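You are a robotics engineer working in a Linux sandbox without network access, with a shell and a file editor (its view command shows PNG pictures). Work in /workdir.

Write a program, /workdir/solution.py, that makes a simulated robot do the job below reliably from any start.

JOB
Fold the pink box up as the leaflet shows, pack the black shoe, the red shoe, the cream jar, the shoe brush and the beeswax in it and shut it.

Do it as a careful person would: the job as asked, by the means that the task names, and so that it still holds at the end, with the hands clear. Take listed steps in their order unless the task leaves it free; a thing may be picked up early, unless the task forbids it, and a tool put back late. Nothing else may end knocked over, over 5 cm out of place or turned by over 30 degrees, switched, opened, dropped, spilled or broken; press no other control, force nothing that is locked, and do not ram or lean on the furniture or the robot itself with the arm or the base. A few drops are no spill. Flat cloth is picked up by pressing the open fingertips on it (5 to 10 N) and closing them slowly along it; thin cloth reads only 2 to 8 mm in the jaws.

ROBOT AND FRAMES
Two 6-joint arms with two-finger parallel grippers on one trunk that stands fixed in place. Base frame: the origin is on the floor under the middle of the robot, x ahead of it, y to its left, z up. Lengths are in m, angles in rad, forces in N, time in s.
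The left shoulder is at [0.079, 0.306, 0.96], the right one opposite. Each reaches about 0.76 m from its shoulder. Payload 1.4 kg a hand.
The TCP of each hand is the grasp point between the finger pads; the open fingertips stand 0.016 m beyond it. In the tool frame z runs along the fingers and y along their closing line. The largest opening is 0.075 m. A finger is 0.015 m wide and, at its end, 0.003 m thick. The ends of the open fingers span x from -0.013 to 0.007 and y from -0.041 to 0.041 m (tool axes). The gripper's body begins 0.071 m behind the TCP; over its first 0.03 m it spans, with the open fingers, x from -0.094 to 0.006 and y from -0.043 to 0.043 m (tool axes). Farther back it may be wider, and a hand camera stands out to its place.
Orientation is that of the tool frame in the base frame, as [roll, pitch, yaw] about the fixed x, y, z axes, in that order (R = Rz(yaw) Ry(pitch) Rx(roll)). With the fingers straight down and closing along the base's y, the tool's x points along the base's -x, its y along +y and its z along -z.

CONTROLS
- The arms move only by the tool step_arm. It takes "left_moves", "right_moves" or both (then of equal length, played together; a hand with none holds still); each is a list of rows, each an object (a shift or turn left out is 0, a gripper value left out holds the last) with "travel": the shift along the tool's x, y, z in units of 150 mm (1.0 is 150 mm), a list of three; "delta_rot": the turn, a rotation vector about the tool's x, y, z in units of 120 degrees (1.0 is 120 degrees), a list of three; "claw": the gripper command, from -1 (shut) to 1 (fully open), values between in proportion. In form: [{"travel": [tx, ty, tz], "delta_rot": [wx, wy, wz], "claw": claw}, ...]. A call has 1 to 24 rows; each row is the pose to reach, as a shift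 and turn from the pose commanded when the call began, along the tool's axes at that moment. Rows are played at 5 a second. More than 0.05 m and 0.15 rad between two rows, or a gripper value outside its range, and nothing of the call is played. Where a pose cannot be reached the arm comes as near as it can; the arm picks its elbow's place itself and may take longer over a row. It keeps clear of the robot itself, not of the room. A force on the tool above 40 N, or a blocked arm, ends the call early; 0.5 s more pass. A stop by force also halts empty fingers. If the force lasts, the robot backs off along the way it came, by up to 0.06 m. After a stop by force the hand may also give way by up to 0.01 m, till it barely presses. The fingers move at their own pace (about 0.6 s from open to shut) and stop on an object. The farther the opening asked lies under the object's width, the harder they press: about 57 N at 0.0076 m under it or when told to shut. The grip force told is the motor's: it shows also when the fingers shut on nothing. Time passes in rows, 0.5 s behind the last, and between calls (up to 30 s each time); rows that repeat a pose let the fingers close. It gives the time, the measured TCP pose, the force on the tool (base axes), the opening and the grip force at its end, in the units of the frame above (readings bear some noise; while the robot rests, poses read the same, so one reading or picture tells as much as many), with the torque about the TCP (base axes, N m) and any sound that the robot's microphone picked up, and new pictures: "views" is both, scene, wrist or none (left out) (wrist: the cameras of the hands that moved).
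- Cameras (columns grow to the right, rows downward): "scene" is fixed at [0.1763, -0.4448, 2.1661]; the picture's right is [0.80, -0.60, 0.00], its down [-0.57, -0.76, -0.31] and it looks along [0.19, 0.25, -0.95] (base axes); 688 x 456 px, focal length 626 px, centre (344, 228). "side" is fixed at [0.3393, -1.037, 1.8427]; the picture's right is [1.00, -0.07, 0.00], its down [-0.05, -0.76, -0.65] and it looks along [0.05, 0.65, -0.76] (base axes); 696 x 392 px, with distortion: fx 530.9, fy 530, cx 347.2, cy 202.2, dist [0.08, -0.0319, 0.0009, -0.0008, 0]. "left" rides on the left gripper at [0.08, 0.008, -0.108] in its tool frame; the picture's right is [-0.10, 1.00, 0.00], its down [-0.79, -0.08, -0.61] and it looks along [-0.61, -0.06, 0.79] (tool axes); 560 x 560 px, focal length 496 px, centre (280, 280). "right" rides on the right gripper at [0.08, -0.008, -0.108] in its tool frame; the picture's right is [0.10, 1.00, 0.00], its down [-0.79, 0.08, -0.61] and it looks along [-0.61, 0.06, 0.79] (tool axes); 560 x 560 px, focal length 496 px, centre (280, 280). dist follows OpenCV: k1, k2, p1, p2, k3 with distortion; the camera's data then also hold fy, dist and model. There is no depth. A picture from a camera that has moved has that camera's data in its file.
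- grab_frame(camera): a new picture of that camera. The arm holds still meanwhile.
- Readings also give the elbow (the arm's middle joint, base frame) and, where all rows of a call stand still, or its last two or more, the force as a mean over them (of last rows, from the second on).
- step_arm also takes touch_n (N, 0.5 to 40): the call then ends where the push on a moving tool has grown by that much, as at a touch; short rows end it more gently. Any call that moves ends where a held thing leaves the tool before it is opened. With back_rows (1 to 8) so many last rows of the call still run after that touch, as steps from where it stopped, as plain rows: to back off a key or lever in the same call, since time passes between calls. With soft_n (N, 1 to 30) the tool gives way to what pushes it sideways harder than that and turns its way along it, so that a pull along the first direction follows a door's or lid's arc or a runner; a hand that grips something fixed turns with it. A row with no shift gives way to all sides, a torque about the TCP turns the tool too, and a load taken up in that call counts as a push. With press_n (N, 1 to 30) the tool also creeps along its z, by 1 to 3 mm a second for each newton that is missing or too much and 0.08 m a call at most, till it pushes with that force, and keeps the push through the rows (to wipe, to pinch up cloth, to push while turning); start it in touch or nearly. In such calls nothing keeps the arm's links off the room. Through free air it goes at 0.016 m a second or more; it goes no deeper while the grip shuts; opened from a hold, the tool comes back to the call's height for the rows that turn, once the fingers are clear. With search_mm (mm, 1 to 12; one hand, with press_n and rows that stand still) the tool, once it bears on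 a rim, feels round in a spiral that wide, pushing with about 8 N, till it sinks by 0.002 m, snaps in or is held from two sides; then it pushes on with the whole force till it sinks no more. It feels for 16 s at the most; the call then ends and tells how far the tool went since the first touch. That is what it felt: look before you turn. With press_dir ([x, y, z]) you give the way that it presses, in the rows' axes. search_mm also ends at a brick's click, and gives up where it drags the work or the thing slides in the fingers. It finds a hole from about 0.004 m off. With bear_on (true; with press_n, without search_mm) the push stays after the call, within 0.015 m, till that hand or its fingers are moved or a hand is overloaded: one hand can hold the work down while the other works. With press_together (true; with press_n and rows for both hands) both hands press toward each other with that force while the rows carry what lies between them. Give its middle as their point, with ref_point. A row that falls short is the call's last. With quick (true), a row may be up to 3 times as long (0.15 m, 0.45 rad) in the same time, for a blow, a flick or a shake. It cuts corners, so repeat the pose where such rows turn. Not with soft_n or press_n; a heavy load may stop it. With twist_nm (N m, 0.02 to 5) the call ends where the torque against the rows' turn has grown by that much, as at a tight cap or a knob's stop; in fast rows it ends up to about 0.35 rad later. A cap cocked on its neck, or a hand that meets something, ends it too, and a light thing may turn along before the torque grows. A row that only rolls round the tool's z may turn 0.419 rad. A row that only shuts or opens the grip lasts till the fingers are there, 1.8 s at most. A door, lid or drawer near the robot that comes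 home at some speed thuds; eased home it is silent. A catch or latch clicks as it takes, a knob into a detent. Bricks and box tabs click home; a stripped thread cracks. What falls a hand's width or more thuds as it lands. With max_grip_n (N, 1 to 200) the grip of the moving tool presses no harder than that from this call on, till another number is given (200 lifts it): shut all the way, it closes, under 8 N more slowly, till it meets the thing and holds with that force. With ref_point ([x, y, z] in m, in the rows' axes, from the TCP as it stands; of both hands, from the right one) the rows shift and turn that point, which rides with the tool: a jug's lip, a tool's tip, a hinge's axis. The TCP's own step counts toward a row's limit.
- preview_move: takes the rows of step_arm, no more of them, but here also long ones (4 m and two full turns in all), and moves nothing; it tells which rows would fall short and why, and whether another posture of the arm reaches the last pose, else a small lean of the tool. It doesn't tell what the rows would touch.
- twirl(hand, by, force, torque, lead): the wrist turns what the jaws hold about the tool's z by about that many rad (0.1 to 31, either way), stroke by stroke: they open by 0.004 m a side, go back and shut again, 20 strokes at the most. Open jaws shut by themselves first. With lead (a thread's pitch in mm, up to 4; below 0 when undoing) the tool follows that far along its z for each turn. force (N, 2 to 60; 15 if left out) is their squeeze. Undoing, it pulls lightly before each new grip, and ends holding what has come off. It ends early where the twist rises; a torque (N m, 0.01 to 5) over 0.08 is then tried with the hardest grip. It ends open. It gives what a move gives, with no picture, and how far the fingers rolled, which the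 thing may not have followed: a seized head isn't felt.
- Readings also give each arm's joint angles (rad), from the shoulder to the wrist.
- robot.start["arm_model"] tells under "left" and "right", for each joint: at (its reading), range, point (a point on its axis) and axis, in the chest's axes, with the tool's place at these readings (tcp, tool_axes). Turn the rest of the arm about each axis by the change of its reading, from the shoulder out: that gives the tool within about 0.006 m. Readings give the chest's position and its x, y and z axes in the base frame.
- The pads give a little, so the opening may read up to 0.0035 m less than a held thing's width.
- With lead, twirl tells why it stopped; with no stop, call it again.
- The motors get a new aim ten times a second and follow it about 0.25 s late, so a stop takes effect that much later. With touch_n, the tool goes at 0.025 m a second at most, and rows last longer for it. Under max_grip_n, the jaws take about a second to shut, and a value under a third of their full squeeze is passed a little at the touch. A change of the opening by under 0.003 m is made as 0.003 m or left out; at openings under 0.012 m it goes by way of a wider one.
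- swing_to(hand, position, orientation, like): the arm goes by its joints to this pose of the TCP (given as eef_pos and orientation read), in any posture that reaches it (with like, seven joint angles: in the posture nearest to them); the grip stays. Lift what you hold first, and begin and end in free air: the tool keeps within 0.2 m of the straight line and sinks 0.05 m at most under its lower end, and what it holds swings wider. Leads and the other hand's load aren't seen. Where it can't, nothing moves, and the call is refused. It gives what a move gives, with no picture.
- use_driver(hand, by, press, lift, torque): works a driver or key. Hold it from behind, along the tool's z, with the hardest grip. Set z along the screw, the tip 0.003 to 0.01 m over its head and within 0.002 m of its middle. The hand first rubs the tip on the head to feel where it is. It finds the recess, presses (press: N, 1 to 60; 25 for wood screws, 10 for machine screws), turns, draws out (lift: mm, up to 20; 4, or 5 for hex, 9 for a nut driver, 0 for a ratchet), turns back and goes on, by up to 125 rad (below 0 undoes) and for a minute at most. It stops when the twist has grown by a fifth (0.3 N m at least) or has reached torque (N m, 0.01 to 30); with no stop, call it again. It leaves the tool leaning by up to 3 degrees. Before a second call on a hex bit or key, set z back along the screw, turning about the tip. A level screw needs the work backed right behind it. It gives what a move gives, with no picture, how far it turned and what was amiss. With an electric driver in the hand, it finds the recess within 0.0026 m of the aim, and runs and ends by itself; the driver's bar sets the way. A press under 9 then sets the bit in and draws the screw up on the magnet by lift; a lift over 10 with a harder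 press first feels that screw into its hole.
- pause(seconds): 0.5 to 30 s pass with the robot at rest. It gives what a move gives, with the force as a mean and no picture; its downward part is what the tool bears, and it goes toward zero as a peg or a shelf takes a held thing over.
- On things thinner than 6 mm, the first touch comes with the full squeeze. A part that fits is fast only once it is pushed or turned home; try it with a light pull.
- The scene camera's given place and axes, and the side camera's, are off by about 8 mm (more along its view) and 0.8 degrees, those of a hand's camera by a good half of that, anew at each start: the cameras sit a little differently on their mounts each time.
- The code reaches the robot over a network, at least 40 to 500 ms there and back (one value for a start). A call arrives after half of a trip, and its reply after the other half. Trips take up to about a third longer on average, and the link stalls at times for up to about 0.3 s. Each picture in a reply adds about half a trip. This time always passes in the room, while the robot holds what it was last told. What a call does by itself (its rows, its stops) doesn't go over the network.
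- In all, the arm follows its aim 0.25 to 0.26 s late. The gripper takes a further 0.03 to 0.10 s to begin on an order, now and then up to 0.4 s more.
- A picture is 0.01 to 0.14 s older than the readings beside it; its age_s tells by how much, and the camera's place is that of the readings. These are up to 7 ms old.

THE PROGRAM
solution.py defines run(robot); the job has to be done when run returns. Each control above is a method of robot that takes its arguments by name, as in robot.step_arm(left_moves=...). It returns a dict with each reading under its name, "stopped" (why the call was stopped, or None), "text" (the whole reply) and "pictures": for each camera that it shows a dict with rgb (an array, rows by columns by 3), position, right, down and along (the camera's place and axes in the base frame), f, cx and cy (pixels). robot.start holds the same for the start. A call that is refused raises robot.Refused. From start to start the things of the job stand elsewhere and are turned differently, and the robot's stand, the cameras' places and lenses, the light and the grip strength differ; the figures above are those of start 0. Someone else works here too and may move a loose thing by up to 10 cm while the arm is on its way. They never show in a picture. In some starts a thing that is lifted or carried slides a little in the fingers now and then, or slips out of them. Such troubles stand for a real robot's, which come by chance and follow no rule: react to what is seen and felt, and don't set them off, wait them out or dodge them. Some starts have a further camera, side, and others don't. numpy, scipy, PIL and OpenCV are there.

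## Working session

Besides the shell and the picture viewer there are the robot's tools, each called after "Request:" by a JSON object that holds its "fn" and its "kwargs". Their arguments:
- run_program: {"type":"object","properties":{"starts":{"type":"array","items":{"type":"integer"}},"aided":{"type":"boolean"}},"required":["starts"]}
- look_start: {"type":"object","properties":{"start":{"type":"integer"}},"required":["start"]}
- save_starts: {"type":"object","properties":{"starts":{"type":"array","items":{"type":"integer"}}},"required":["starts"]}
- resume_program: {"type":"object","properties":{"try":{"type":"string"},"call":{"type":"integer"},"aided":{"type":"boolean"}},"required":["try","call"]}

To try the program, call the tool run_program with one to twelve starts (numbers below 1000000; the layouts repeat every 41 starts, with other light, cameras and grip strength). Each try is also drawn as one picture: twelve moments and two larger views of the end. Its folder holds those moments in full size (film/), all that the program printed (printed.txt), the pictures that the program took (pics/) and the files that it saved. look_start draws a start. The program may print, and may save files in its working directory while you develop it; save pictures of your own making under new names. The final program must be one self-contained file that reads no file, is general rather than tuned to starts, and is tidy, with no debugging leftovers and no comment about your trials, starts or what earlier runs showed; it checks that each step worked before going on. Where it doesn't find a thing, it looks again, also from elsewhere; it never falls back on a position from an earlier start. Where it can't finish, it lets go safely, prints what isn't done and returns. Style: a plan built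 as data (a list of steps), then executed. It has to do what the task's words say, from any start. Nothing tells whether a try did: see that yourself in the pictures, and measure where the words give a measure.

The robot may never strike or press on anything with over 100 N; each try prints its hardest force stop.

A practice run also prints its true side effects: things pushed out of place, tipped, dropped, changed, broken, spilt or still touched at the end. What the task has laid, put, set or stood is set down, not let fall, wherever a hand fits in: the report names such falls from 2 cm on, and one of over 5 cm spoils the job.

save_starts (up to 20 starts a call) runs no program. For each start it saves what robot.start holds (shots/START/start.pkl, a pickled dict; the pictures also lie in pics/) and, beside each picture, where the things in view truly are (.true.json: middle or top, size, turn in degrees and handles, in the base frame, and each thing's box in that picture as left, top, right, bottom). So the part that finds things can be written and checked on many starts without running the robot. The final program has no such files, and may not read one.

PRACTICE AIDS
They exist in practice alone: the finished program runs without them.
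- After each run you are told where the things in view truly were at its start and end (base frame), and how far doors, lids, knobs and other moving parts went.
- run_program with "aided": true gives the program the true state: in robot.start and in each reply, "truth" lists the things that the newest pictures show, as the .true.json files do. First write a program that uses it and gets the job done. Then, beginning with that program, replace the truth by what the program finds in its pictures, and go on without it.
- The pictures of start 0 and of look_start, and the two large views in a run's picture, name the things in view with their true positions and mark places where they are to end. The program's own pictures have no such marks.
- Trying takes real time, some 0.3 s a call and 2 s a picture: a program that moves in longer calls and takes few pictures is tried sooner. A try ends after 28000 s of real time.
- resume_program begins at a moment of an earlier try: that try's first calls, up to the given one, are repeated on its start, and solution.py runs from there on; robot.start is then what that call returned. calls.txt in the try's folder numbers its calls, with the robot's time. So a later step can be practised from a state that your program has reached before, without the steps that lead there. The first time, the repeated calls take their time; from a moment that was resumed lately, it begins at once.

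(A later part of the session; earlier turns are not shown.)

```bash
cd /workdir; cat src/j_shut.py src/k_run.py dev.py mk.sh dryrun.py
```

```text
# ---------------------------------------------------------------- shutting the lid

class Sweep(Way):
    """The fingers' slanted edges raise the lid and hook over its rim; then their tips press it down."""

    WALL, LID, TORQUE, GAP = 41.1, 128.1, 240.0, 50.0
    RAMP, HOOK = np.array([-24.0, 0, -8]), np.array([-45.0, 0, -31])

    def __init__(self, angles, phase):
        self.frame, self.rest, self.phase = crease_frame(angles, "back wall"), angles["back wall"] + angles["lid"], phase

    def at(self, spot, x, z, lean, force):
        return Pose(self.frame @ shift(x, 0, z) @ ry(lean) @ rz(180) @ DOWN @ shift(*-spot), self.GAP,
                    self.frame[:3, :3] @ (force[0], 0, force[1]), spot)

    def behind(self, angle):
        """The lid and the back wall rise as one."""
        radius, spot = self.WALL + self.LID + 1, self.RAMP + (self.HOOK - self.RAMP) * np.clip((angle - 72) / 24, 0, 1)
        need = self.TORQUE / radius * np.clip((angle - self.rest) / 25, 0, 1)
        return self.at(spot, radius * cos(angle), radius * sin(angle), np.clip(95 - angle, 0, 45), (-need * sin(angle), need * cos(angle)))

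    def hooked(self, slope):
        """Pushing down the lid keeps the box from sliding."""
        need, along = self.TORQUE / self.LID, np.interp(slope, (50, 75), (2, 5))
        force = along * cos(slope) - need * sin(slope), -along * sin(slope) - need * cos(slope)
        return self.at(self.HOOK, -(self.LID + 1) * cos(slope), self.WALL + (self.LID + 1) * sin(slope), np.interp(slope, (38, 56), (-12, 0)), force)

    def on_lid(self, slope, lean=45, back=-0.3, down=4.5):
        reach, off = 57.0, CARD / 2 + FINGER_END * abs(sin(lean - slope))
        return self.at(np.array([0, 0, TIP]), off * sin(slope) - reach * cos(slope), self.WALL + reach * sin(slope) + off * cos(slope), lean, (back, -down))

    def outline(self):
        start = self.behind(self.rest - 10)
        return [[Pose(shift(z=60) @ start.tool, self.GAP), start, self.behind(70), self.behind(98), self.hooked(78)],
                [self.hooked(56), self.hooked(36), self.on_lid(31, -12), self.on_lid(28, 15), self.on_lid(0, 0, 0, 13)],
                [self.on_lid(26), self.on_lid(8, 45, -3.5, 12)]][self.phase]


class Shoehorn(Finger):
    """The back of a finger stands over the front wall and holds the lid's flap in while it goes down."""

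    def tip(self, x, height=0.0, push=0.0):
        return self.at(x + 2.7, 47.5 + height, 20, 60.0, (-push, push / 2), inner=True)

    def outline(self):
        return [self.tip(30, 30), self.tip(25), self.tip(-4, 0, 2), self.tip(-15, 0, 4)]


def shut_ways(angles, _):
    walls, frame = surface(angles, family("back wall") + FRONT), crease_frame(angles, "front wall")
    horns = [Shoehorn(frame, sense, pitch) for sense in (1, -1) for pitch in (-30, -20, -10, 0, 10, 20)]
    helps = (Ways(front_pinches(-100, -70, 70, 100), surface({**angles, "back wall": 90, "lid": 12}, FRONT)), None,
             Ways(horns, surface({**angles, "back wall": 90, "lid": 64}, FRONT + ["lid flap"])))
    return [(Ways([Sweep(angles, phase)], walls), help) for phase, help in enumerate(helps)]


def lower_lid(cell, sweep, pinch):
    """Bring the lid up and over till its flap hangs just above the front wall."""
    arm, (top, start) = sweep.arm, sweep.outline()[:2]
    arm.move(top, top, top.toward(start, 0.5))
    arm.settle(1.5)
    arm.move(start, step=12)
    cell.world.set_angle("back wall", 60, 30)
    arm.move(*[sweep.behind(angle) for angle in np.linspace(sweep.rest - 6, 98, 18)], sweep.hooked(80), step=10)
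    show("hooked", sweep)
    expect(sweep.arm.push()[2] < -2.5, "the fingers did not hook over the lid's rim")
    cell.world.set_angle("back wall", 90, 1)
    cell.world.set_angle("lid", 12, 30)
    let_go(pinch)
    park(cell, pinch.arm.hand)
    arm.move(*[sweep.hooked(slope) for slope in (74, 68, 62, 56, 52, 48, 44, 40, 36)], step=6)
    show(36, sweep)
    arm.move(*[sweep.on_lid(*stage) for stage in ((33, -12), (31, -12), (29, 0), (28, 15), (27, 30), (26, 45))], step=6)
    show(26, sweep)
    cell.world.set_angle("lid", 64, 30)


def tuck_flap(cell, sweep, horn):
    """One hand presses the lid down while the other holds its flap in; the first leans against that push."""
    travel(horn.arm, horn.tip(30, 30))
    horn.arm.move(horn.tip(25))
    horn.arm.settle()
    for slope, back, down, x, push in ((26, -0.5, 5, 8, 0), (27, -1.5, 6, -4, 2), (26, -3, 8, -13, 3.5), (21, -3.5, 10, -13, 3.5),
                                       (16, -3.5, 11, -13, 3.5), (12, -3.5, 11, -10, 3.5), (8, -2, 10, -4, 1)):
        cell.move({sweep.arm: [sweep.on_lid(slope, 45, back, down)], horn.arm: [horn.tip(x, 0, push)]}, step=4, turn=3)
        show(("A", slope), sweep); show("   B", horn)  #D
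    cell.move({sweep.arm: [sweep.on_lid(6, 45, -1, 10)], horn.arm: [horn.tip(10, 5)]}, step=4, turn=3)
    horn.arm.move(horn.tip(30, 30))
    park(cell, horn.arm.hand)
    sweep.arm.move(sweep.on_lid(4, 20, 0, 12), sweep.on_lid(0, 0, 0, 13), sweep.on_lid(0, 0, 0, 13), step=4)
    show("home", sweep)
    sweep.arm.move(sweep.on_lid(0, 0, 0, 0.1), step=5)
    sweep.arm.move(Pose(shift(z=50) @ sweep.arm.goal.tool), step=8)
    cell.world.set_angle("lid", 90, 30)


def shut_lid(cell, _, sweep, pinch, *later):
    world, before, horn = cell.world, cell.world.box(), later[-1]
    take_places(cell, sweep, pinch)
    horn.follow(before, world.box())
    lower_lid(cell, sweep, pinch)
    tuck_flap(cell, sweep, horn)
    world.set_angle("lid flap", 86, 3)


# ---------------------------------------------------------------- the plan

EASY, POOR, PATIENCE = 12.5, 4.0, 8         # scores of ways, and setbacks that one stage may have


class Fold:
    """A step that turns a crease till a panel stands at least at some angle. It may need another step first."""

    def __init__(self, name, ways, act, least, after=None, turning=None):
        self.name, self.ways, self.act, self.least, self.after, self.turning = name, ways, act, least, after, turning or name

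    def done(self, cell):
        return cell.world.angle(self.turning) >= self.least

    def ready(self, cell):
        return self.after is None or self.after.done(cell)

    def planner(self, cell):
        return functools.partial(arrange, cell, self.ways(cell.world.angles(), self.name))

    def perform(self, cell, ways):
        make_room(cell, Space(cell, [], [pose for way in ways for pose in way.outline()]))
        self.act(cell, self.name, *ways)
        survey(cell)
        expect(self.done(cell), f"the {self.name} did not stay folded")


class Pack:
    """A step that puts a thing into the box. One that lies out of easy reach is brought nearer first."""

    def __init__(self, name):
        self.name = name

    def done(self, cell):
        return self.name in cell.packed

    def ready(self, cell):
        return self.name in cell.things

    def planner(self, cell):
        if not self.ready(cell):
            return lambda box, least: (least, [])
        transfers = Transfers(cell, self.name, cell.obstacles(self.name))
        inside = np.r_[surface(cell.world.angles()), cell.contents()]
        handy = transfers.easy or self.name in cell.put_aside
        nearer = functools.cache(lambda: ways_aside(cell, self.name, Space(cell, [])))

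        def plan(box, least):
            score, ways = transfers.best(slot(cell, self.name, box), np.r_[cell.fixtures, apply(box, inside)], least, 12)
            return (score, ways) if score > EASY or handy or not nearer() else (EASY, nearer())

        return plan

    def perform(self, cell, ways):
        transfer(cell, self.name, *ways)
        survey(cell)


class Calibrate:
    """A step that gives an arm its bearings, and with it the camera over the table."""

    def __init__(self, hand):
        self.hand = hand

    def done(self, cell):
        return cell.arms[self.hand].calibrated

    def perform(self, cell):
        survey(cell, surroundings=True)
        calibrate(cell, self.hand)
        survey(cell, surroundings=True)


def setbacks_at(cell, box):
    return sum((apart(box, other) < (35, 20)).all() for other in cell.setbacks)


def choose_station(cell, planners):
    """The pose of the box at which the open steps are easiest, allowing for what it takes to get it there."""
    here, points = cell.world.box(), surface(cell.world.angles(), lowest=0)[::2]
    things = [cKDTree(apply(pose, thing_points(name))) for name, pose in cell.things.items()]
    routes, best = Routes(cell), [-np.inf, None]

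    def cost(box):
        way, overhang = apart(box, here), -cell.inside_table(apply(box, SLABS["base"])).min()
        in_the_way = sum(thing.query(apply(box, points), distance_upper_bound=30)[0].min() < 30 for thing in things)
        moving = 0.15 + way[0] / 1000 + way[1] / 300 + 0.1 * in_the_way
        lid_away = max(box[0, 1], 0)
        return moving * (box is not here) + max(overhang, 0) / 300 + 0.5 * lid_away + 0.15 * setbacks_at(cell, box) ** 2

    def consider(boxes):
        for its_cost, box in sorted(zip(map(cost, boxes), boxes), key=lambda option: option[0]):
            worth, feasible = len(planners) - its_cost, False
            for step, planner in planners.items():
                if worth <= best[0]:
                    break
                score, ways = planner(box, POOR)
                worth -= 1 - min((score - POOR) / 12, 1) ** 2
                feasible |= bool(ways) and step.ready(cell)
            else:
                if feasible and worth > best[0] and (box is here or routes.to(box) is not None):
                    best[:] = worth, box

    def with_room(places):
        boxes = box_at(*places.T)
        return list(boxes[box_room(cell, boxes) > 15])

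    consider([here] + with_room(grid(range(300, 501, 40), range(-120, 121, 60), range(-180, 180, 30))))
    for steps in ((20, 30, 15), (10, 15, 7.5)):
        if best[1] is not None and best[1] is not here:
            consider(with_room(place_of(best[1]) + grid(*[(-each, 0, each) for each in steps])))
    expect(best[1] is not None, "there is no place for the box at which the arms can go on")
    print("== station", place_of(best[1]), "%.2f" % best[0])  #D
    return best[1]


def in_turn(cell, steps):
    steps[0].perform(cell)


def easiest_first(cell, steps):
    """Do one of a stage's open steps, after moving the box if none is easy where it is."""
    def best_here():
        options = [(*planner(cell.world.box(), 0.0), step) for step, planner in planners.items() if step.ready(cell)]
        return max(options, key=lambda option: min(option[0], EASY + 4), default=(0, [], None))

    planners, cell.station = {step: step.planner(cell) for step in steps}, cell.world.box()
    score, ways, step = best_here()
    if score < EASY or setbacks_at(cell, cell.station) > 1:
        cell.station = choose_station(cell, planners)
        bring_box(cell, cell.station)
        planners = {step: step.planner(cell) for step in steps}
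        score, ways, step = best_here()
    expect(ways, "the arms cannot reach what is to be done")
    note(step, score, ways)  #D
    step.perform(cell, ways)


LIFTS = [Fold(f"{end} side", lift_side_ways, lift_side, 25) for end in ENDS]
PLAN = [
    ("calibrate the arms", in_turn, [Calibrate(hand) for hand in HANDS]),
    ("fold up the sides", easiest_first, LIFTS + [Fold(lift.name, bend_side_ways, bend_side, 72, after=lift) for lift in LIFTS]),
    ("fold the four ears in", easiest_first,
     [Fold(f"{end} {which} ear", ear_ways, turn_flap, 70) for which in ("front", "back") for end in ENDS]),
    ("fold the front wall up, over and into its slots", easiest_first, [Fold("front wall", roll_ways, roll_front, 80, turning="inner wall")]),
    ("raise the back wall with the lid", easiest_first, [Fold("back wall", raise_lid_ways, raise_lid, 20)]),
    ("fold the lid's wings in", easiest_first, [Fold(f"{end} wing", wing_ways, turn_flap, 70) for end in ENDS]),
    ("fold the lid's flap in", easiest_first, [Fold("lid flap", flap_ways, turn_flap, 45)]),
    ("pack the things", easiest_first, [Pack(name) for name in THINGS]),
    ("shut the lid", easiest_first, [Fold("lid", shut_ways, shut_lid, 80)]),
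]


def finish(cell, advance, steps):
    """Work at a stage till all its steps are seen to be done, or patience runs out. Tells which."""
    cell.setbacks, troubles = [], (Stuck, cell.robot.Refused)
    for _ in range(len(steps) + PATIENCE):
        if all(step.done(cell) for step in steps):
            break
        try:
            advance(cell, [step for step in steps if not step.done(cell)])
        except troubles as trouble:
            print("Setback:", trouble)
            cell.setbacks.append(cell.station)
            withdraw(cell)
            with contextlib.suppress(*troubles):
                survey(cell)
    return all(step.done(cell) for step in steps)


def run(robot):
    cell = Cell(robot)
    cell = begin(robot)  #D
    for index, (title, advance, steps) in enumerate(PLAN):
        if skip(cell, index, title): continue  #D
        if not finish(cell, advance, steps):
            withdraw(cell)
            print("Not done:", "; ".join(stage[0] for stage in PLAN[index:]))
            return
    print("The box is folded, packed and shut.")


import pickle, base64, sys, time
np.set_printoptions(precision=1, suppress=True, linewidth=200)
SHORT = {'pink box '+k: v for k, v in {'left side':'SL','right side':'SR','left front ear':'FL','right front ear':'FR','left back ear':'BL','right back ear':'BR','front wall':'FW','wall top':'WT','inner wall':'IW','back wall':'BW','lid':'LID','left lid wing':'WL','right lid wing':'WR','lid flap':'FLAP'}.items()}
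class DEV: truth = {}; seen = []; calls = 0; cell = None; resume = None; stage = 0; until = 99; log = None; views = True; t0 = time.process_time()
_print = print
def print(*a, **k):
    """Everything goes to log.txt; only the outline is printed."""
    if DEV.log is None: DEV.log = open('log.txt', 'w')
    _print(*a, file=DEV.log, flush=True)
    if not str(a[0]).startswith(('  ', ' ', '==', 'CHECK')): _print(*a)
def _take(r):
    if r.get('truth'): DEV.seen = [t['name'] for t in r['truth']]
    for t in r.get('truth') or []: DEV.truth[t['name']] = t
_call = Cell.call
def _devcall(s, name, **a):
    DEV.calls += 1; DEV.cell = s
    try: r = _call(s, name, **a)
    except s.robot.Refused as e: print('  REFUSED', DEV.calls, name, str(e)[:200]); raise
    _take(r)
    for l in r['text'].split('\n'):
        if name != 'preview_move' and not l.startswith(('left_', 'right_', 'time', 'chest', 'taken', 'stops so far', 'left joints allow', 'right joints allow')) and l.strip(): print('  !!', DEV.calls, l[:200])
    return r
Cell.call = _devcall
_look = Cell.look
def _devlook(s, camera):
    v = _look(s, camera); w = s.world
    if DEV.views: pickle.dump(dict(camera=camera, focal=v.focal, centre=v.centre, mount=v.mount, joints=getattr(v, 'joints', None), gap=getattr(v, 'gap', None), state=w.state, cov=w.covariance.astype(np.float64), truth=dict(DEV.truth), seen=DEV.seen, call=DEV.calls, things=dict(s.things), packed=dict(s.packed), png=cv2.imencode('.png', v.raw)[1]), open('view_%04d.pkl' % DEV.calls, 'wb'))
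    return v
Cell.look = _devlook
_vinit = View.__init__
def _devview(s, camera, picture, arm=None): _vinit(s, camera, picture, arm); s.raw = picture['rgb']
View.__init__ = _devview
_see_box = World.see_box
def _devsee(s, view, *a):
    r = _see_box(s, view, *a); print('    see', DEV.calls, view.camera, '%.2f' % r); return r
World.see_box = _devsee
def now(name):
    k = 'pink box '+name.replace(' wing', ' lid wing'); return DEV.truth[k]['now'] if k in DEV.seen else np.nan
def hinges(): return ' '.join('%s%.0f' % (v, DEV.truth[k]['now']) for k, v in SHORT.items() if k in DEV.seen and abs(DEV.truth[k]['now']) > 1.5)
def believed(w): return ' '.join('%s%.0f' % (v, w.angle(k[9:].replace('lid wing', 'wing'))) for k, v in SHORT.items() if abs(w.angle(k[9:].replace('lid wing', 'wing'))) > 1.5)
def truebox():
    b = DEV.truth.get('pink box'); return '%.0f %.0f z%.0f yaw%.0f t%s' % (*np.array(b['centre'])*1000, b['yaw'], b['tilt']) if b else ''
def thing_errors(cell):
    poses = {**cell.things, **{n: cell.world.box() @ p for n, p in cell.packed.items()}}
    return ' '.join('%s%s' % (n[:3], np.round(p[:2, 3] - np.array(DEV.truth[n]['centre'][:2]) * 1000).astype(int)) for n, p in poses.items() if n in DEV.seen)
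def checkpoint(cell, name):
    d = dict(world=cell.world.__dict__, arms={h: {k: (v.__dict__ if k == 'goal' else v) for k, v in a.__dict__.items() if k != 'cell'} for h, a in cell.arms.items()}, calls=DEV.calls, stage=DEV.stage, truth=DEV.truth, extra={k: v for k, v in cell.__dict__.items() if k not in ('robot', 'readings', 'world', 'arms')})
    pickle.dump(d, open('ck_%s.pkl' % name, 'wb')); print('CHECKPOINT', name, 'call', DEV.calls, 't%.0f' % cell.readings['time'], 'cpu%.0f' % (time.process_time() - DEV.t0))
def begin(robot):
    _take(robot.start); cell = Cell(robot); DEV.cell = cell
    if DEV.resume:
        d = pickle.loads(base64.b64decode(DEV.resume)); cell.world.__dict__.update(d['world']); DEV.calls = d['calls']; DEV.stage = d.get('stage', 0); DEV.truth = {**d['truth'], **DEV.truth}; cell.__dict__.update(d['extra'])
        for h, a in d['arms'].items():
            g = Pose(None); g.__dict__.update(a['goal']); cell.arms[h].__dict__.update(a, goal=g)
    return cell
def skip(cell, index, title):
    if index < DEV.stage or index > DEV.until: return True
    DEV.stage = index; print('== STAGE', index, title)
_easiest = easiest_first
def _deveasiest(cell, steps):
    checkpoint(cell, '%04d' % DEV.calls); return _easiest(cell, steps)
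PLAN = [(t, _deveasiest if a is _easiest else a, s) for t, a, s in PLAN]
def note(step, score, ways):
    def par(way): return type(way).__name__ + ' ' + way.arm.hand[0] + str({k: round(float(v)) for k, v in way.__dict__.items() if k in ('sense', 'pitch', 'along', 'ahead', 'skew')}).replace("'", '').replace(': ', '')
    print('== DO', step.name, 'score %.0f' % score, 'at', DEV.cell.world.state[:3], *map(par, ways))
def show(tag, f):
    if hasattr(f, 'place'): print(' ', DEV.calls, tag, 'tip', f.place(), 'P', f.arm.push() @ f.frame[:3,:3], 'g%.0f' % f.arm.gap(), hinges())
    else: print(' ', DEV.calls, tag, 'miss', (f.arm.tool()-f.arm.goal.tool)[:3,3], 'P', f.arm.push(), 'g%.0f' % f.arm.gap(), hinges())
#!/bin/bash
# ./mk.sh X.py [checkpoint.pkl]
cd /workdir; cat src/*.py dev.py $(echo $1 | tr , " ") > solution.py
if [ -n "$2" ]; then echo "DEV.resume = '$(base64 -w0 $2)'" >> solution.py; python3 -c "import pickle;print('call',pickle.load(open('$2','rb'))['calls'])"; fi
python3 -m py_compile solution.py
# python3 dryrun.py N [N...]: the whole plan against an ideal robot, with the surroundings seen in saved start N
import json, pickle, sys, time, os, traceback
src = ''.join(open('/workdir/src/' + f).read() for f in sorted(os.listdir('/workdir/src')) if f.endswith('.py')) + open('/workdir/dev.py').read()
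open('/tmp/dry_src.py', 'w').write(src); exec(compile(src, '/tmp/dry_src.py', 'exec'))
verbose = os.environ.get('V')
class R:
    class Refused(Exception): pass
_rp = Arm.read_pose
Arm.read_pose = lambda s: forward(s.hand, s.plan(s.goal)[0]) if hasattr(s, 'trim') else _rp(s)
Arm.gap = lambda s: max(s.goal.gap, 2) if hasattr(s, 'trim') else 75
Arm.push = lambda s: s.goal.force
Arm.resume0 = Arm.resume
def _res(s):
    if not hasattr(s, 'trim'): s.resume0()
Arm.resume = _res
def fake(s, name, **a):
    DEV.calls += 1
    for k in ('left_moves', 'right_moves'):
        last = np.eye(4)
        for m in a.get(k, []):
            p = nudge(np.r_[np.array(m['travel'])*150, np.array(m['delta_rot'])*120]); d = inverse(last) @ p; last = p
            if not (np.linalg.norm(d[:3,3]) < 50 and np.linalg.norm(turn_of(d)) < 8.59): LOG.append('ROW TOO LONG %s %s %s' % (d[:3,3], turn_of(d), [f.name for f in traceback.extract_stack()[-6:-1]]))
    return dict(stopped=None, text='')
Cell.call = fake
LOG = []
def print(*a):
    if not str(a[0]).startswith((' ', 'CHECK')): LOG.append(' '.join(map(str, a)))
def truth_world(cell, n):
    T = {t['name']: t for t in json.load(open(f'/workdir/shots/{n}/pics/000_scene.true.json'))['things']}
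    cell.near_edge, cell.left_edge, leaf, _ = pickle.load(open('/workdir/v/layouts.pkl', 'rb'))[int(n) if int(n) != 37 else 1]
    b = T['pink box inside']; cell.world.state[:3] = b['top'][0] * 1000, b['top'][1] * 1000, b['yaw']
    lasts = [(cell.near_edge + x, cell.left_edge + y) for x in (135, 280) for y in (-902, -990, -1075)]
    cell.fixtures = np.concatenate([apply(box_at(*leaf), LEAFLET)] + [apply(box_at(*l, 0), grid(range(-40, 41, 10), range(-24, 25, 8), (2, 28, 55))) for l in (lasts[:3] + lasts[4:])])
    for k in THINGS:
        t = T[k]; cell.things[k] = box_at(*(np.array(t['centre'][:2]) * 1000), t['yaw'] + (0 if t['size'][0] >= t['size'][1] else 90))
    cell.look = lambda c: None
def survey(cell, surroundings=False):
    if not len(cell.fixtures):
        truth_world(cell, R.n)
        LOG.append('near %.0f left %.0f box %s %s' % (cell.near_edge, cell.left_edge, cell.world.state[:3], {n[:3]: np.round(place_of(p)).astype(int).tolist() for n, p in cell.things.items()}))
    park(cell)
def calibrate(cell, hand):
    for p in calibration_views(cell, hand, 14)[:7]: travel(cell.arms[hand], p)
    cell.arms[hand].calibrated = True
check_box = show = checkpoint = lambda *a: None
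look_for = lambda cell, view, name, expected: expected
def expect(c, t):
    if not c and any(k in t for k in ('no place', 'no way', 'cannot')): raise Stuck(t)
_withdraw = withdraw
def withdraw(cell):
    e = sys.exc_info()[2]
    if e: LOG.append('      at ' + ' '.join('%s:%d' % (f.name, f.lineno) for f in traceback.extract_tb(e)[2:]))
    for a in cell.arms.values(): a.load = None
    _withdraw(cell)
for n in sys.argv[1:] if __name__ == '__main__' else ():
    R.n = n; R.start = pickle.load(open(f'/workdir/shots/{n}/start.pkl', 'rb')); LOG.clear(); DEV.calls = DEV.stage = 0
    t = time.time()
    try: run(R())
    except Exception: LOG.append(traceback.format_exc())
    open(f'/workdir/v/dry_{n}.txt', 'w').write('\n'.join(LOG) + '\n')
    if verbose: _print('\n'.join(LOG))
    sc = [int(l.split('score ')[1].split()[0]) for l in LOG if l.startswith('== DO')]
    _print(n, LOG[-1][:60].strip(), '| calls', DEV.calls, 'cpu %.0f' % (time.time()-t), 'legs', sum('== leg' in l for l in LOG), 'aside', sum('== aside' in l for l in LOG), 'setbacks', sum('Setback' in l for l in LOG), 'long', sum('TOO LONG' in l for l in LOG), 'scores', *sc, flush=True)
```

```bash
cd /workdir; cat src/d_see.py src/d_things.py
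```

```text
# ---------------------------------------------------------------- seeing

# One finger's outline as its hand camera sees it (tool axes, y counted from the pad).
FINGER = np.array([(-34.28, 0, -24), (-6.22, 0, 15.04), (6.55, 0, 15.04), (6.55, 2.73, 15.04),
                   (6.55, 7.46, -11.94), (6.55, 15.39, -31)])
FINGER_SAMPLES = ((0.05, 0.93, 14), (0.2, 0.8, 4), (0.35, 0.65, 3), (0.12, 0.85, 8), (0.12, 0.9, 10))


class View:
    """One picture, with what the robot read when it was taken."""

    def __init__(self, camera, picture, arm=None):
        self.camera, self.focal = camera, picture["f"]
        self.centre = np.array([picture["cx"], picture["cy"]], float)
        axes = Rotation.from_matrix(np.c_[picture["right"], picture["down"], picture["along"]]).as_matrix()
        self.mount = pose_of(axes, np.array(picture["position"]) * 1000)
        if arm:
            self.mount = inverse(arm.read_pose()) @ self.mount
            self.joints, self.gap = arm.bent_joints(), arm.gap()
        self.rgb = cv2.GaussianBlur(picture["rgb"].astype(np.float32), (0, 0), 0.8)
        red, green, blue = np.moveaxis(self.rgb, 2, 0)
        self.bright = self.rgb.max(2)
        self.redness, self.blueness = (red - green) / (red + green + 10), (blue - green) / (blue + green + 10)
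        lit = np.percentile(self.bright[:len(red) * 2 // 3], 70)
        self.clear = cv2.erode((self.bright > 0.45 * lit).astype(np.uint8), np.ones((5, 5))) > 0
        card = self.clear & (self.redness > 0.1) & (self.redness < 0.24) & (self.blueness > -0.05)
        self.card_redness = np.median(self.redness[card]) if card.sum() > 300 else 0.16
        self.pink = np.clip((self.redness - self.card_redness) / 0.16 + 1, -0.2, 1.2)
        self.clear &= (self.redness < self.card_redness + 0.14) & ((self.pink < 0.4) | (self.blueness > -0.08))

    def pixels(self, points):
        """Where points, given in the camera's frame, fall in the picture."""
        return points[..., :2] / np.maximum(points[..., 2:], 5) * self.focal + self.centre

    def hull(self, points):
        return cv2.convexHull(np.round(np.clip(self.pixels(points), -9000, 9000)).astype(np.int32))

    def card_votes(self):
        return cv2.GaussianBlur(np.where(self.clear, np.clip(2 * self.pink - 1, -1, 1), 0).astype(np.float32), (0, 0), 1.5)

    def tints(self):
        """Each pixel's redness, yellowness and brightness against the table's."""
        plain = self.clear & (abs(self.redness) < 0.06) & (abs(self.blueness + 0.03) < 0.06)
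        plain &= self.bright >= np.percentile(self.bright[plain], 40) if plain.any() else True
        rgb = self.rgb / (np.median(self.rgb[plain], 0) if plain.sum() > 500 else np.median(self.bright))
        red, green, blue = np.moveaxis(rgb, 2, 0)
        return np.dstack([(red - green) / (red + green + 0.05), (green - blue) / (green + blue + 0.05), rgb.max(2)])

    def unhidden(self):
        """For each pixel, 0 where the camera's own hand hides the table, and else 1."""
        hidden = np.zeros(self.bright.shape, np.uint8)
        if self.camera in HANDS:
            finger = np.r_[FINGER, [(-94, 0, -40), (-94, 24, -40), (6.6, 24, -40), (6.6, 24, -70)]] + (0, self.gap / 2, 0)
            for part in (finger, finger * (1, -1, 1), grid((-120, 8), (-70, 70), (-56, -70))):
                cv2.fillConvexPoly(hidden, self.hull(apply(inverse(self.mount), part)), 1)
        return 1 - ((cv2.dilate(hidden, np.ones((61, 61))) > 0) & (self.tints[..., 2] < 0.55)).astype(np.float32)

    @functools.lru_cache(8)
    def votes(self, colour):
        """For each pixel that shows the table, 1 where it has a colour and -1 where it has not."""
        low, high = np.array(colour, np.float32).T
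        return np.clip(np.minimum(self.tints - low, high - self.tints) / np.float32([0.02, 0.03, 0.1]), -1, 1).min(2) * self.unhidden


def sample(image, pixels, outside=0.0, order=1):
    return map_coordinates(image, [pixels[..., 1], pixels[..., 0]], order=order, cval=outside, output=np.float32)


def find_edges(image, usable, pixels, normals, reach, least):
    """Along each normal, the offset of the image's steepest fall, and whether there is one."""
    offsets = np.arange(-reach - 2, reach + 2.1, 0.5)
    spots = pixels[:, None] + normals[:, None] * offsets[:, None]
    values, good = sample(image, spots), sample(usable.astype(np.uint8), spots, order=0)
    fall = (values[:, :-6] - values[:, 6:]) * good[:, :-6] * good[:, 6:] * good[:, 3:-3]
    offsets = offsets[3:-3]
    best = np.clip((fall * (1 - 0.3 * abs(offsets) / reach)).argmax(1), 1, len(offsets) - 2)
    before, peak, after = (fall[np.arange(len(best)), best + i] for i in (-1, 0, 1))
    found = (peak > least) & (before > 0) & (after > 0) & (peak >= 0.95 * np.maximum(before, after))
    return offsets[best] + np.clip(0.25 * (before - after) / np.minimum(before - 2 * peak + after, -1e-6), -0.5, 0.5), found


class World:
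    """A Kalman filter over the box's place and creases, the arms' joint offsets and the cameras' mounts."""

    BOX = np.arange(3)
    ANGLE = {name: 3 + i for i, name in enumerate(HINGES)}
    OFFSETS = {"left": np.arange(17, 23), "right": np.arange(23, 29)}
    MOUNT = {"left": np.arange(29, 35), "right": np.arange(35, 41), "scene": np.arange(41, 47)}
    STAND = {"left": np.arange(47, 52), "right": np.arange(52, 57)}
    JITTER = np.arange(57, 63)
    JITTER_SPREAD = [0.7, 0.7, 0.7, 0.12, 0.12, 0.12]

    def __init__(self):
        joints, mount = [1.0, 1.0, 1.0, 3.0, 3.0, 3.0], [4.5, 4.5, 5.0, 0.35, 0.35, 0.35]
        spread = ([50, 50, 20] + [0.05] * len(HINGES) + joints * 2 + mount * 2 + [8, 8, 14, 0.8, 0.8, 0.8]
                  + [8, 5, 4, 0.5, 0.7] * 2 + self.JITTER_SPREAD)
        self.state, self.covariance = np.zeros(len(spread)), np.diag(np.square(spread))
        self.state[0] = 400.0

    def offsets(self, hand):
        return np.radians(self.state[self.OFFSETS[hand]])

    def stand(self, hand, state=None):
        """The small pose by which an arm as a whole stands off its nominal place."""
        return FOOT[hand] @ nudge(np.r_[(self.state if state is None else state)[self.STAND[hand]], 0]) @ inverse(FOOT[hand])

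    def box(self, state=None):
        return box_at(*(self.state if state is None else state)[self.BOX])

    def angle(self, name):
        return self.state[self.ANGLE[name]]

    def angles(self, state=None):
        return {name: (self.state if state is None else state)[i] for name, i in self.ANGLE.items()}

    def panels(self, state=None):
        return unfold(self.box(state), self.angles(state))

    def camera(self, view, state=None):
        state = self.state if state is None else state
        pose = view.mount @ nudge(state[self.MOUNT[view.camera]]) @ nudge(state[self.JITTER])
        if view.camera in HANDS:
            joints = view.joints + np.radians(state[self.OFFSETS[view.camera]])
            pose = self.stand(view.camera, state) @ forward(view.camera, joints) @ pose
        return pose

    def doubt_box(self, shift_by, turn_by):
        self.covariance[self.BOX, self.BOX] += np.square([shift_by, shift_by, turn_by])

    def set_angle(self, name, angle, spread):
        self._reset(self.ANGLE[name], angle, spread)

    def set_box(self, box, shift_by, turn_by):
        self.state[self.BOX] = place_of(box)
        self.doubt_box(shift_by, turn_by)

    def _reset(self, index, value, spread):
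        self.state[index] = value
        self.covariance[index, :] = self.covariance[:, index] = 0
        self.covariance[index, index] = np.square(spread)

    def _fit(self, state, active, measure, reaches):
        """Iterate edge search and a robust Gauss-Newton step; gives the state, its covariance and the last misses."""
        prior, state = np.linalg.inv(self.covariance), state.copy()
        for reach in reaches:
            offset, expected = measure(state, reach)
            misses, slopes = offset(state), np.zeros((0, len(state)))
            if len(misses) < 12:
                return self.state, self.covariance, misses, expected
            slopes = np.zeros((len(misses), len(state)))
            for i in active:
                moved = state.copy()
                moved[i] += 0.01
                slopes[:, i] = (offset(moved) - misses) / 0.01
            scale, step = max(0.7, reach / 5), np.zeros(len(state))
            for _ in range(6):
                weights = 1 / (1 + ((misses + slopes @ step) / scale) ** 2) / (2 * scale) ** 2
                information = prior + slopes.T @ (slopes * weights[:, None])
                step = -np.linalg.solve(information, slopes.T @ (weights * misses) + prior @ (state - self.state))
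            state += step
            misses = misses + slopes @ step
        return state, np.linalg.inv(information), misses, expected

    def _accept(self, state, covariance):
        self.state, self.covariance = state, covariance
        self._reset(self.JITTER, 0.0, self.JITTER_SPREAD)

    def see_fingers(self, view):
        """Calibrate a hand camera's mount from the outline of its own fingers."""
        points = np.concatenate([FINGER[i] + np.linspace(*shares)[:, None] * (FINGER[i + 1] - FINGER[i])
                                 for i, shares in enumerate(FINGER_SAMPLES)]) + (0, view.gap / 2, 0)
        along = np.concatenate([np.tile(unit(FINGER[i + 1] - FINGER[i]), (shares[2], 1))
                                for i, shares in enumerate(FINGER_SAMPLES)])
        points, along = np.r_[points, points * (1, -1, 1)], np.r_[along, -along * (1, -1, 1)]
        index = self.MOUNT[view.camera]

        def pixels(state, at):
            return view.pixels(apply(inverse(view.mount @ nudge(state[index])), at))

        def measure(state, reach):
            start = pixels(state, points)
            normals = unit(pixels(state, points + along) - start) @ [[0, -1], [1, 0]]
            offsets, found = find_edges(-view.bright, view.bright >= 0, start, normals, reach, 25)
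            edges = start + normals * offsets[:, None]
            return (lambda trial: ((pixels(trial, points) - edges) * normals).sum(1)[found]), len(points)

        state, covariance, misses, expected = self._fit(self.state, index, measure, (35, 25, 12, 8, 5, 3, 3))
        good = (abs(misses) < 0.8).sum() > 0.7 * expected
        if good:
            self._accept(state, covariance)
        return good

    def _outline(self, view, state, free):
        """The rim points that stand against the background: per panel, and all their pixels and outward normals."""
        to_camera = inverse(self.camera(view, state))
        poses = {name: to_camera @ pose for name, pose in self.panels(state).items()}
        covered = np.zeros(view.pink.shape, np.uint8)
        for name, pose in poses.items():
            cv2.fillConvexPoly(covered, view.hull(apply(pose, SLABS[name])), 1)
        rims, spots, normals = {}, [], []
        for name, pose in poses.items():
            points, along = RIMS[name]
            eye = inverse(pose)[:3, 3]
            across = unit(np.cross(along, points - eye))
            across *= np.sign((across * np.cross(along, (0, 0, 1))).sum(1))[:, None]
            points = points + np.sign(across[:, 2:]) * (0, 0, CARD / 2)
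            seen = apply(pose, points)
            spot = view.pixels(seen)
            normal = unit(view.pixels(apply(pose, points + along)) - spot) @ [[0, -1], [1, 0]]
            normal *= np.sign(((view.pixels(apply(pose, points + across)) - spot) * normal).sum(1))[:, None]
            keep = seen[:, 2] > 30
            for distance in (2, (2 + free) / 2, free):
                keep &= sample(covered, spot + normal * distance, 1, 0) == 0
            rims[name] = points[keep]
            spots.append(spot[keep])
            normals.append(normal[keep])
        return rims, np.concatenate(spots), np.concatenate(normals)

    def see_box(self, view, start=None, wider=()):
        """Fit the box's outline; gives the share of the outline in view that matches, and takes a good fit over."""
        reaches = wider + ((14, 8, 5, 3, 3) if view.camera in HANDS else (5, 4, 3, 2, 2))

        def measure(state, reach):
            rims, spots, normals = self._outline(view, state, reach + 3)
            offsets, found = find_edges(view.pink, view.clear, spots, normals, reach, 0.3)
            edges = spots + normals * offsets[:, None]

            def offset(trial):
                to_camera, poses = inverse(self.camera(view, trial)), self.panels(trial)
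                seen = np.concatenate([apply(to_camera @ poses[name], points) for name, points in rims.items()])
                return ((view.pixels(seen) - edges) * normals).sum(1)[found]

            clear = view.clear.astype(np.uint8)
            return offset, (sample(clear, spots + 4 * normals, 0, 0) * sample(clear, spots - 4 * normals, 0, 0)).sum()

        loose = [i for i in self.ANGLE.values() if self.covariance[i, i] > 0.01]
        active = np.r_[self.BOX, loose, self.OFFSETS.get(view.camera, []), self.STAND.get(view.camera, []),
                       self.MOUNT[view.camera], self.JITTER].astype(int)
        state, covariance, misses, expected = self._fit(self.state if start is None else start, active, measure, reaches)
        share = (abs(misses) < 1.3).sum() / max(expected, 30)
        if share > 0.6:
            self._accept(state, covariance)
        return share

    def search_angles(self, view):
        """Give the creases that are much in doubt the angles with which the box covers the picture's pink best."""
        loose = [i for i in self.ANGLE.values() if self.covariance[i, i] > 8 ** 2]
        to_camera, state = inverse(self.camera(view)), self.state.copy()

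        def suits(angles):
            state[loose] = angles
            covered = np.zeros(view.pink.shape, np.uint8)
            for name, pose in self.panels(state).items():
                cv2.fillConvexPoly(covered, view.hull(apply(to_camera @ pose, SLABS[name])), 1)
            return view.card_votes[covered > 0].sum() - 4 * (np.square(angles - self.state[loose]) / self.covariance[loose, loose]).sum()

        if loose:
            self._reset(loose, max(grid(*[np.arange(0, 96, 3 * len(loose))] * len(loose)), key=suits), 5)

    def search_box(self, view, shift_by, turn_by, start=None, grain=8.0):
        """The state with the box at the place, within the given ranges, where its outline suits the picture best."""
        state = (self.state if start is None else start).copy()
        poses, box = self.panels(state), self.box(state)
        camera = self.camera(view, state)
        wide = View.__new__(View)
        wide.focal, wide.centre, wide.pink = 300.0, np.array([450.0, 450.0]), np.zeros((900, 900))
        wide.camera, wide.mount, wide.joints = view.camera, view.mount, getattr(view, "joints", None)
        rims, spots, normals = self._outline(wide, state, 8)
        points = np.concatenate([apply(poses[name], rim) for name, rim in rims.items()])
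        outward = np.c_[normals, np.zeros(len(normals))] @ camera[:3, :3].T
        points, outward = points[::3], outward[::3]
        probes = apply(inverse(box), np.concatenate([points + outward * grain * k for k in (-0.7, -2, 0.7, 2)]))
        signs = np.repeat([1, 1, -1, -1], len(points))
        steps = np.arange(-(shift_by // grain), shift_by // grain + 1) * grain
        shifts = np.array([(x, y, 0) for x in steps for y in steps])
        to_camera, best = inverse(camera), (-np.inf, None)
        for turn in np.arange(-(turn_by // (grain / 2)), turn_by // (grain / 2) + 1) * grain / 2:
            seen = apply(to_camera @ box @ rz(turn), probes) + (shifts @ to_camera[:3, :3].T)[:, None]
            scores = sample(view.card_votes, view.pixels(seen), order=0) @ signs
            if scores.max() > best[0]:
                best = scores.max(), (*shifts[scores.argmax(), :2], turn)
        state[self.BOX] += best[1]
        return state


# ---------------------------------------------------------------- seeing the table and what stands on it

def _prism(outline, *heights):
    return [(x, y, z) for x, y in outline for z in heights]


def _oblong(half_length, half_width):
    return [(half_length, half_width), (-half_length, half_width), (-half_length, -half_width), (half_length, -half_width)]


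def _circle(radius):
    return [(radius * cos(angle), radius * sin(angle)) for angle in range(0, 360, 15)]


def _symmetric(half):
    return half + [(x, -y) for x, y in half]


# A colour is ranges of redness, yellowness and brightness, against the table's.
SHOE = (_prism([(-54, 6), (-44, 13), (20, 19), (42, 12), (56, -3), (44, -18), (24, -22), (-44, -12), (-54, -6)], 3, 12)
        + _prism(_symmetric([(-57, 3), (-45, 13), (5, 14), (32, 4)]), 27))
INSOLE = (((0.01, 0.14), (-0.09, 0.06), (0.55, 9)),
          [_prism(_symmetric([(-54, 7), (-44, 14), (-14, 15)]), 27), _prism(_symmetric([(-8, 15), (3, 12), (14, 7)]), 27)])
LABEL = (((-0.06, 0.09), (-0.1, 0.1), (0.5, 9)), [_prism(_circle(17), 30)])

# Each thing's telling colour, the part that has it, the patches on top that have another, and its symmetry in degrees.
LOOKS = {"black shoe": (((-1, 0.1), (-1, 1), (-1, 0.56)), SHOE, INSOLE, 360),
         "red shoe": (((0.26, 1), (-0.2, 0.15), (0.1, 9)), SHOE, INSOLE, 360),
         "cream jar": (((-0.1, 0.25), (0.065, 1), (0.15, 9)), _prism(_circle(22), 22, 30), LABEL, 1),
         "shoe brush": (((0.04, 0.2), (0.08, 0.28), (0.4, 9)), _prism(_oblong(42, 13), 12, 25), (None, []), 180),
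         "beeswax": (((0, 0.22), (0.27, 1), (0.15, 9)), _prism(_oblong(25, 15), 0, 22), (None, []), 180)}
SURE = {"black shoe": 0.42, "red shoe": 0.4, "cream jar": 0.36, "shoe brush": 0.6, "beeswax": 0.6}     # matches good enough
LIKELY = {name: 0.7 * match for name, match in SURE.items()}                                        # where a thing is expected

# The leaflet leans back; three of its drawings tell its place (up its face, and to the left).
LEAFLET_FACE = ry(-58)
LEAFLET_DRAWINGS = np.array([[(44, 200), (81, 149), (67, 109), (20, 159)], [(43, 80), (86, 21), (69, -26), (13, 33)],
                             [(78, -106), (78, -145), (12, -145), (12, -106)]])
LEAFLET = np.r_[apply(LEAFLET_FACE, grid(np.linspace(0, 297, 16), np.linspace(-212, 212, 22), [0])),
                grid(range(20, 161, 20), (-212, 212), [0])]


def from_above(view, world, image, xs, ys, height=0.0):
    """An image resampled on a level plane over the table, its rows along x."""
    points = np.stack(np.meshgrid(xs, ys, [TABLE + height], indexing="ij"), -1)[:, :, 0]
    pixels = view.pixels(apply(inverse(world.camera(view)), points)).astype(np.float32)
    return cv2.remap(image, pixels[..., 0], pixels[..., 1], cv2.INTER_LINEAR)


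def match_thing(view, world, name, centre, reach, yaws, grain, floor):
    """The best match (0 to 1) of a thing's look round a place, and the thing's pose there."""
    colour, body, (patch_colour, patches), _ = LOOKS[name]
    half, height = int((THINGS[name][0] / 2 + 28) / grain), floor + THINGS[name][2] - 3
    steps = np.arange(-half - reach // grain, half + reach // grain + 1) * grain
    in_view, coloured, pale = (from_above(view, world, image, centre[0] + steps, centre[1] + steps, height)
                               for image in (view.unhidden, view.votes(colour), view.votes(patch_colour or colour)))
    eye = world.camera(view)[:3, 3] - (*centre, TABLE)

    def drawn(points, yaw):
        rays = apply(shift(z=floor) @ rz(yaw), points) - eye
        spots = (eye + rays * (height - eye[2]) / rays[:, 2:])[:, 1::-1] / grain + half
        hull = cv2.convexHull(np.round(16 * spots).astype(np.int32))
        return cv2.fillConvexPoly(np.zeros((2 * half + 1,) * 2, np.uint8), hull, 1, shift=4)

    def share(votes, part):
        """The share of a part that has the votes, of as much of it as is in view; under half of it is too little."""
        part = (part / part.sum()).astype(np.float32)
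        seen = 1 if in_view.all() else np.maximum(cv2.matchTemplate(in_view, part, cv2.TM_CCORR), 0.5)
        return cv2.matchTemplate(votes, part, cv2.TM_CCORR) / seen / 2 + 0.5

    best = (0.0, None)
    for yaw in yaws if (coloured > 0).sum() * grain ** 2 > 100 else ():
        inside, patch = drawn(body, yaw), sum(drawn(patch, yaw) for patch in patches)
        around = (cv2.distanceTransform(1 - inside, cv2.DIST_L2, 3) < 9 / grain) > inside
        scores = share(coloured, inside > patch) * share(-coloured, around) ** 2 * (share(pale, patch) if patches else 1)
        row, column = np.unravel_index(scores.argmax(), scores.shape)
        if scores[row, column] > best[0]:
            best = scores[row, column], shift(centre[0] + steps[half + row], centre[1] + steps[half + column], TABLE + floor) @ rz(yaw)
    return best


def see_thing(view, world, name, centres, reach, floor=0.0):
    """The best match of a thing within reach of some places, and its pose."""
    rough = [match_thing(view, world, name, centre, reach, range(0, LOOKS[name][3], 15), 2.0, floor) for centre in centres]
    score, pose = max(rough, key=lambda match: match[0])
    if pose is None:
        return score, pose
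    x, y, yaw = place_of(pose)
    return match_thing(view, world, name, (x, y), 10, yaw + np.arange(-12, 13, 2), 1.0, floor)


def see_table(view, world):
    """The x of the table's near edge and the y of its left one."""
    xs, ys = np.arange(130, 620, 2.0), np.arange(-500, 560, 2.0)
    redness, yellowness, brightness = np.moveaxis(from_above(view, world, view.tints, xs, ys), 2, 0)
    plain = np.where((abs(redness) < 0.08) & (yellowness < 0.06) & (brightness > 0.05), np.log(brightness + 0.01) + 3 * yellowness, np.nan)
    rises = np.nan_to_num((plain[5:] - plain[:-5])[:, ys < 280]).clip(-0.15, 0.15).sum(1) * (xs[2:-3] < world.box()[0, 3])
    near = xs[2:-3][(rises > 0.5 * rises.max()) & (rises == maximum_filter1d(rises, 9))].max() + 1
    falls = np.nan_to_num((plain[:, :-5] - plain[:, 5:])[xs > near + 10]).clip(-0.15, 0.15).sum(0)
    return near, ys[2:-3][np.argmax(abs(falls) * (ys[2:-3] > 240))] + 1


def see_leaflet(view, world):
    """The leaflet's pose and how well it matches."""
    middles = LEAFLET_DRAWINGS.mean(1, keepdims=True)
    rims = np.concatenate([LEAFLET_DRAWINGS, (LEAFLET_DRAWINGS + np.roll(LEAFLET_DRAWINGS, 1, 1)) / 2], 1) - middles
    probes = np.concatenate([(middles + rims * scale).reshape(-1, 2) for scale in (0.3, 0.75, 1.25, 1.5)])
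    probes, signs = apply(LEAFLET_FACE, np.c_[probes, np.zeros(len(probes))]), np.repeat([1, -1], len(probes) / 2)
    pink, best = np.clip((view.tints[..., 0] - 0.07) / 0.08, 0, 1), np.array([690.0, 0, 0])
    for reach, step in (((200, 320, 36), (8, 10, 4)), ((12, 14, 4), (2, 2, 0.5))):
        places = best + grid(*[np.arange(-most, most + 0.1, each) for most, each in zip(reach, step)])
        scores = sample(pink, view.pixels(apply(inverse(world.camera(view)) @ box_at(*places.T), probes))) @ signs
        best = places[scores.argmax()]
    return box_at(*best), 2 * scores.max() / len(signs)


def see_bystanders(view, world, known):
    """Points on all that is brightly coloured and not near the known points."""
    xs, ys = np.arange(150, 860, 8.0), np.arange(-760, 560, 8.0)
    redness, yellowness, brightness = np.moveaxis(from_above(view, world, view.tints, xs, ys, 28), 2, 0)
    coloured = ((redness > 0.29) | (yellowness > 0.2) | (redness < -0.15)) & (brightness > 0.3)
    spots = grid(xs, ys)[cv2.morphologyEx(coloured.astype(np.uint8), cv2.MORPH_OPEN, np.ones((3, 3))).ravel() > 0]
    spots = spots[cKDTree(known[:, :2]).query(spots)[0] > 16]
    return np.array([(x, y, TABLE + z) for x, y in spots for z in (2, 28, 55)]).reshape(-1, 3)
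```

```bash
cd /workdir; grep -h "!!" runs/09[567]_start*/log.txt | sed 's/^ *!! [0-9]* //' | sed 's/[0-9.]\+/N/g' | sort | uniq -c | sort -rn | head -20; grep -h -i "reach" runs/097*/log.txt | head; cat ed.py summ.py alldry.sh; nproc
```

```text
     13 stopped in row N (left hand): the held thing left the tool; the commanded pose is now the measured one
      6 stopped in row N (right hand): the held thing left the tool; the commanded pose is now the measured one
      6 heard: click, click
      3 left hand out of reach, approached as far as the arm can: row N (row N: joint N at its end (N is at the shoulder); short by N m and N rad)
      1 the left forearm leant on something, up to N N
      1 stopped in row N (left hand): the force on the tool passed its limit at N N (the readings are from after the stop); the commanded pose is now the measured one
      1 stopped (right hand): the arm was blocked; the commanded pose is now the measured one
      1 left hand out of reach, approached as far as the arm can: row N (row N: the arm would meet the other arm; short by N m and N rad)
      1 left hand out of reach, approached as far as the arm can: row N (row N: the arm can't take that pose from this posture; short by N m and N rad)
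  !! 4 left hand out of reach, approached as far as the arm can: row 5 (row 5: joint 6 at its end (1 is at the shoulder); short by 0.001 m and 0.105 rad)
  !! 6 left hand out of reach, approached as far as the arm can: row 1 (row 1: joint 6 at its end (1 is at the shoulder); short by 0.001 m and 0.105 rad)
def sub(path, old, new, count=1):
    p='/workdir/src/'+path if not path.startswith('/') else path; s=open(p).read()
    assert s.count(old)>=1, (path, old[:60])
    assert count!=1 or s.count(old)==1, ('many', path, old[:60])
    open(p,'w').write(s.replace(old,new))
def between(path, a, b, new):
    p='/workdir/src/'+path; s=open(p).read(); i=s.index(a); j=s.index(b,i+1) if b else len(s)
    open(p,'w').write(s[:i]+new+s[j:])
# python3 summ.py RUN : one line per start, and the lines before each setback
import sys,glob,re
n=int(sys.argv[2]) if len(sys.argv)>2 else 2
for f in sorted(glob.glob(f'/workdir/runs/{int(sys.argv[1]):03d}_*/log.txt')):
    L=[l.rstrip() for l in open(f)]
    print('#####',f.split('/')[-2],'legs',sum('== leg' in l for l in L),'aside',sum('== aside' in l for l in L),L[-1][:60])
    do=''
    for i,l in enumerate(L):
        if l.startswith('== DO'): do=l
        if l.startswith('Setback'):
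            print(do[6:150])
            for k in [k for k in L[max(i-12,0):i] if not k.startswith(('    see','CHECK','== DO'))][-n:] if n else []: print('   ',re.sub(r'\b(S[LR]|[FB][LR])(8[3-9]|9[012]) ?','',k)[:140])
            print(' ->',i,l[9:120])
#!/bin/bash
cd /workdir; export OMP_NUM_THREADS=1
seq ${1:-0} ${2:-40} | xargs -P2 -I{} sh -c 'timeout 150 python3 dryrun.py {} || echo {} TIMEOUT' > v/alldry.txt
sort -n v/alldry.txt | sed 's/The box is folded, packed and shut./ok/' | cut -c1-150
2
```

```bash
cd /workdir; cat z1.py; grep -h -i "out of reach" runs/09[567]_start*/log.txt | cut -c1-330 | head -8; cat runs/097*/printed.txt | cut -c1-600 | head -30
```

```text
def run(robot):
    cell = begin(robot); arm = cell.arms['left']
    def say(tag, r):
        _print(tag, 't%.1f' % r['time'], arm.read_pose()[:3, 3], np.degrees(arm.joints()), [l[:300] for l in r['text'].split('\n') if not l.startswith(('left_', 'right_', 'time', 'chest', 'taken'))])
    def rows(l): return cell.call('step_arm', left_moves=[dict(travel=[x / 150, 0, z / 150], delta_rot=[0, 0, w / 120]) for x, z, w in l])
    p = shift(420, 330, 800) @ upright('left', (420, 330), 0, 0, 100)
    arm.swing(Pose(p, 0.0)); say('start', cell.readings)
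    say('press', rows([(0, z, 0) for z in (20, 40, 55, 65, 65)]))
    s = np.sign(turn_of(inverse(p) @ shift(420, 330, 800) @ upright('left', (420, 330), 0, 0, 110))[2])
    say('mid short', rows([(0, 0, s * w) for w in (6, 12, 18, 24, 30, 24, 18, 12, 6, 0, 0, 0)]))
    say('zero', rows([(0, 0, 0)] * 2))
    say('end short', rows([(0, 0, s * w) for w in (6, 12, 18, 24, 30, 36)]))
    say('zero', rows([(0, 0, 0)] * 2))
    say('back', rows([(0, -z, -s * w) for z, w in ((0, 6), (0, 12), (0, 18), (20, 24), (40, 30), (65, 36))]))
  !! 188 left hand out of reach, approached as far as the arm can: row 2 (row 2: the arm would meet the other arm; short by 0.004 m and 0.0 rad)
Setback: a move was cut short (out of reach)
  !! 192 left hand out of reach, approached as far as the arm can: row 1 (row 1: joint 4 at its end (1 is at the shoulder); short by 0.008 m and 0.0 rad)
  !! 274 left hand out of reach, approached as far as the arm can: row 1 (row 1: the arm can't take that pose from this posture; short by 0.0 m and 0.052 rad)
Setback: a move was cut short (out of reach)
  !! 4 left hand out of reach, approached as far as the arm can: row 5 (row 5: joint 6 at its end (1 is at the shoulder); short by 0.001 m and 0.105 rad)
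  !! 6 left hand out of reach, approached as far as the arm can: row 1 (row 1: joint 6 at its end (1 is at the shoulder); short by 0.001 m and 0.105 rad)
start t3.2 [422.7 330.8 802.8] [ 11.9  29.6  19.6  40.   -0.2 -92.9] ["left joints allow a turn about the tool's z of: [3.84, -0.349]"]
press t5.2 [423.6 331.4 754.6] [ 12.   36.4  22.1  30.4  -0.2 -92.9] ["left joints allow a turn about the tool's z of: [3.84, -0.349]"]
mid short t7.1 [422.4 332.8 753.7] [  11.8   34.4   26.3   29.1   -1.  -116.6] ['left hand out of reach, approached as far as the arm can: row 5 (row 5: joint 6 at its end (1 is at the shoulder); short by 0.001 m and 0.105 rad)', "left joints allow a turn about the tool's z of: [4.189, 0.0]"]
zero t8.4 [422.3 332.8 753.7] [  11.8   34.4   26.4   29.1   -1.  -116.5] ["left joints allow a turn about the tool's z of: [4.189, 0.0]"]
end short t9.6 [422.3 332.9 753.7] [  11.8   34.4   26.4   29.1   -1.  -116.5] ['left hand out of reach, approached as far as the arm can: row 1 (row 1: joint 6 at its end (1 is at the shoulder); short by 0.001 m and 0.105 rad)', "left joints allow a turn about the tool's z of: [4.189, 0.0]"]
zero t10.9 [422.3 332.9 753.7] [  11.8   34.3   26.5   29.    -0.9 -116.6] ["left joints allow a turn about the tool's z of: [4.189, 0.0]"]
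back t13.0 [422.4 331.7 800.2] [ 12.2  31.7  17.1  40.7  -0.7 -81.6] ["left joints allow a turn about the tool's z of: [3.665, -0.524]"]
```

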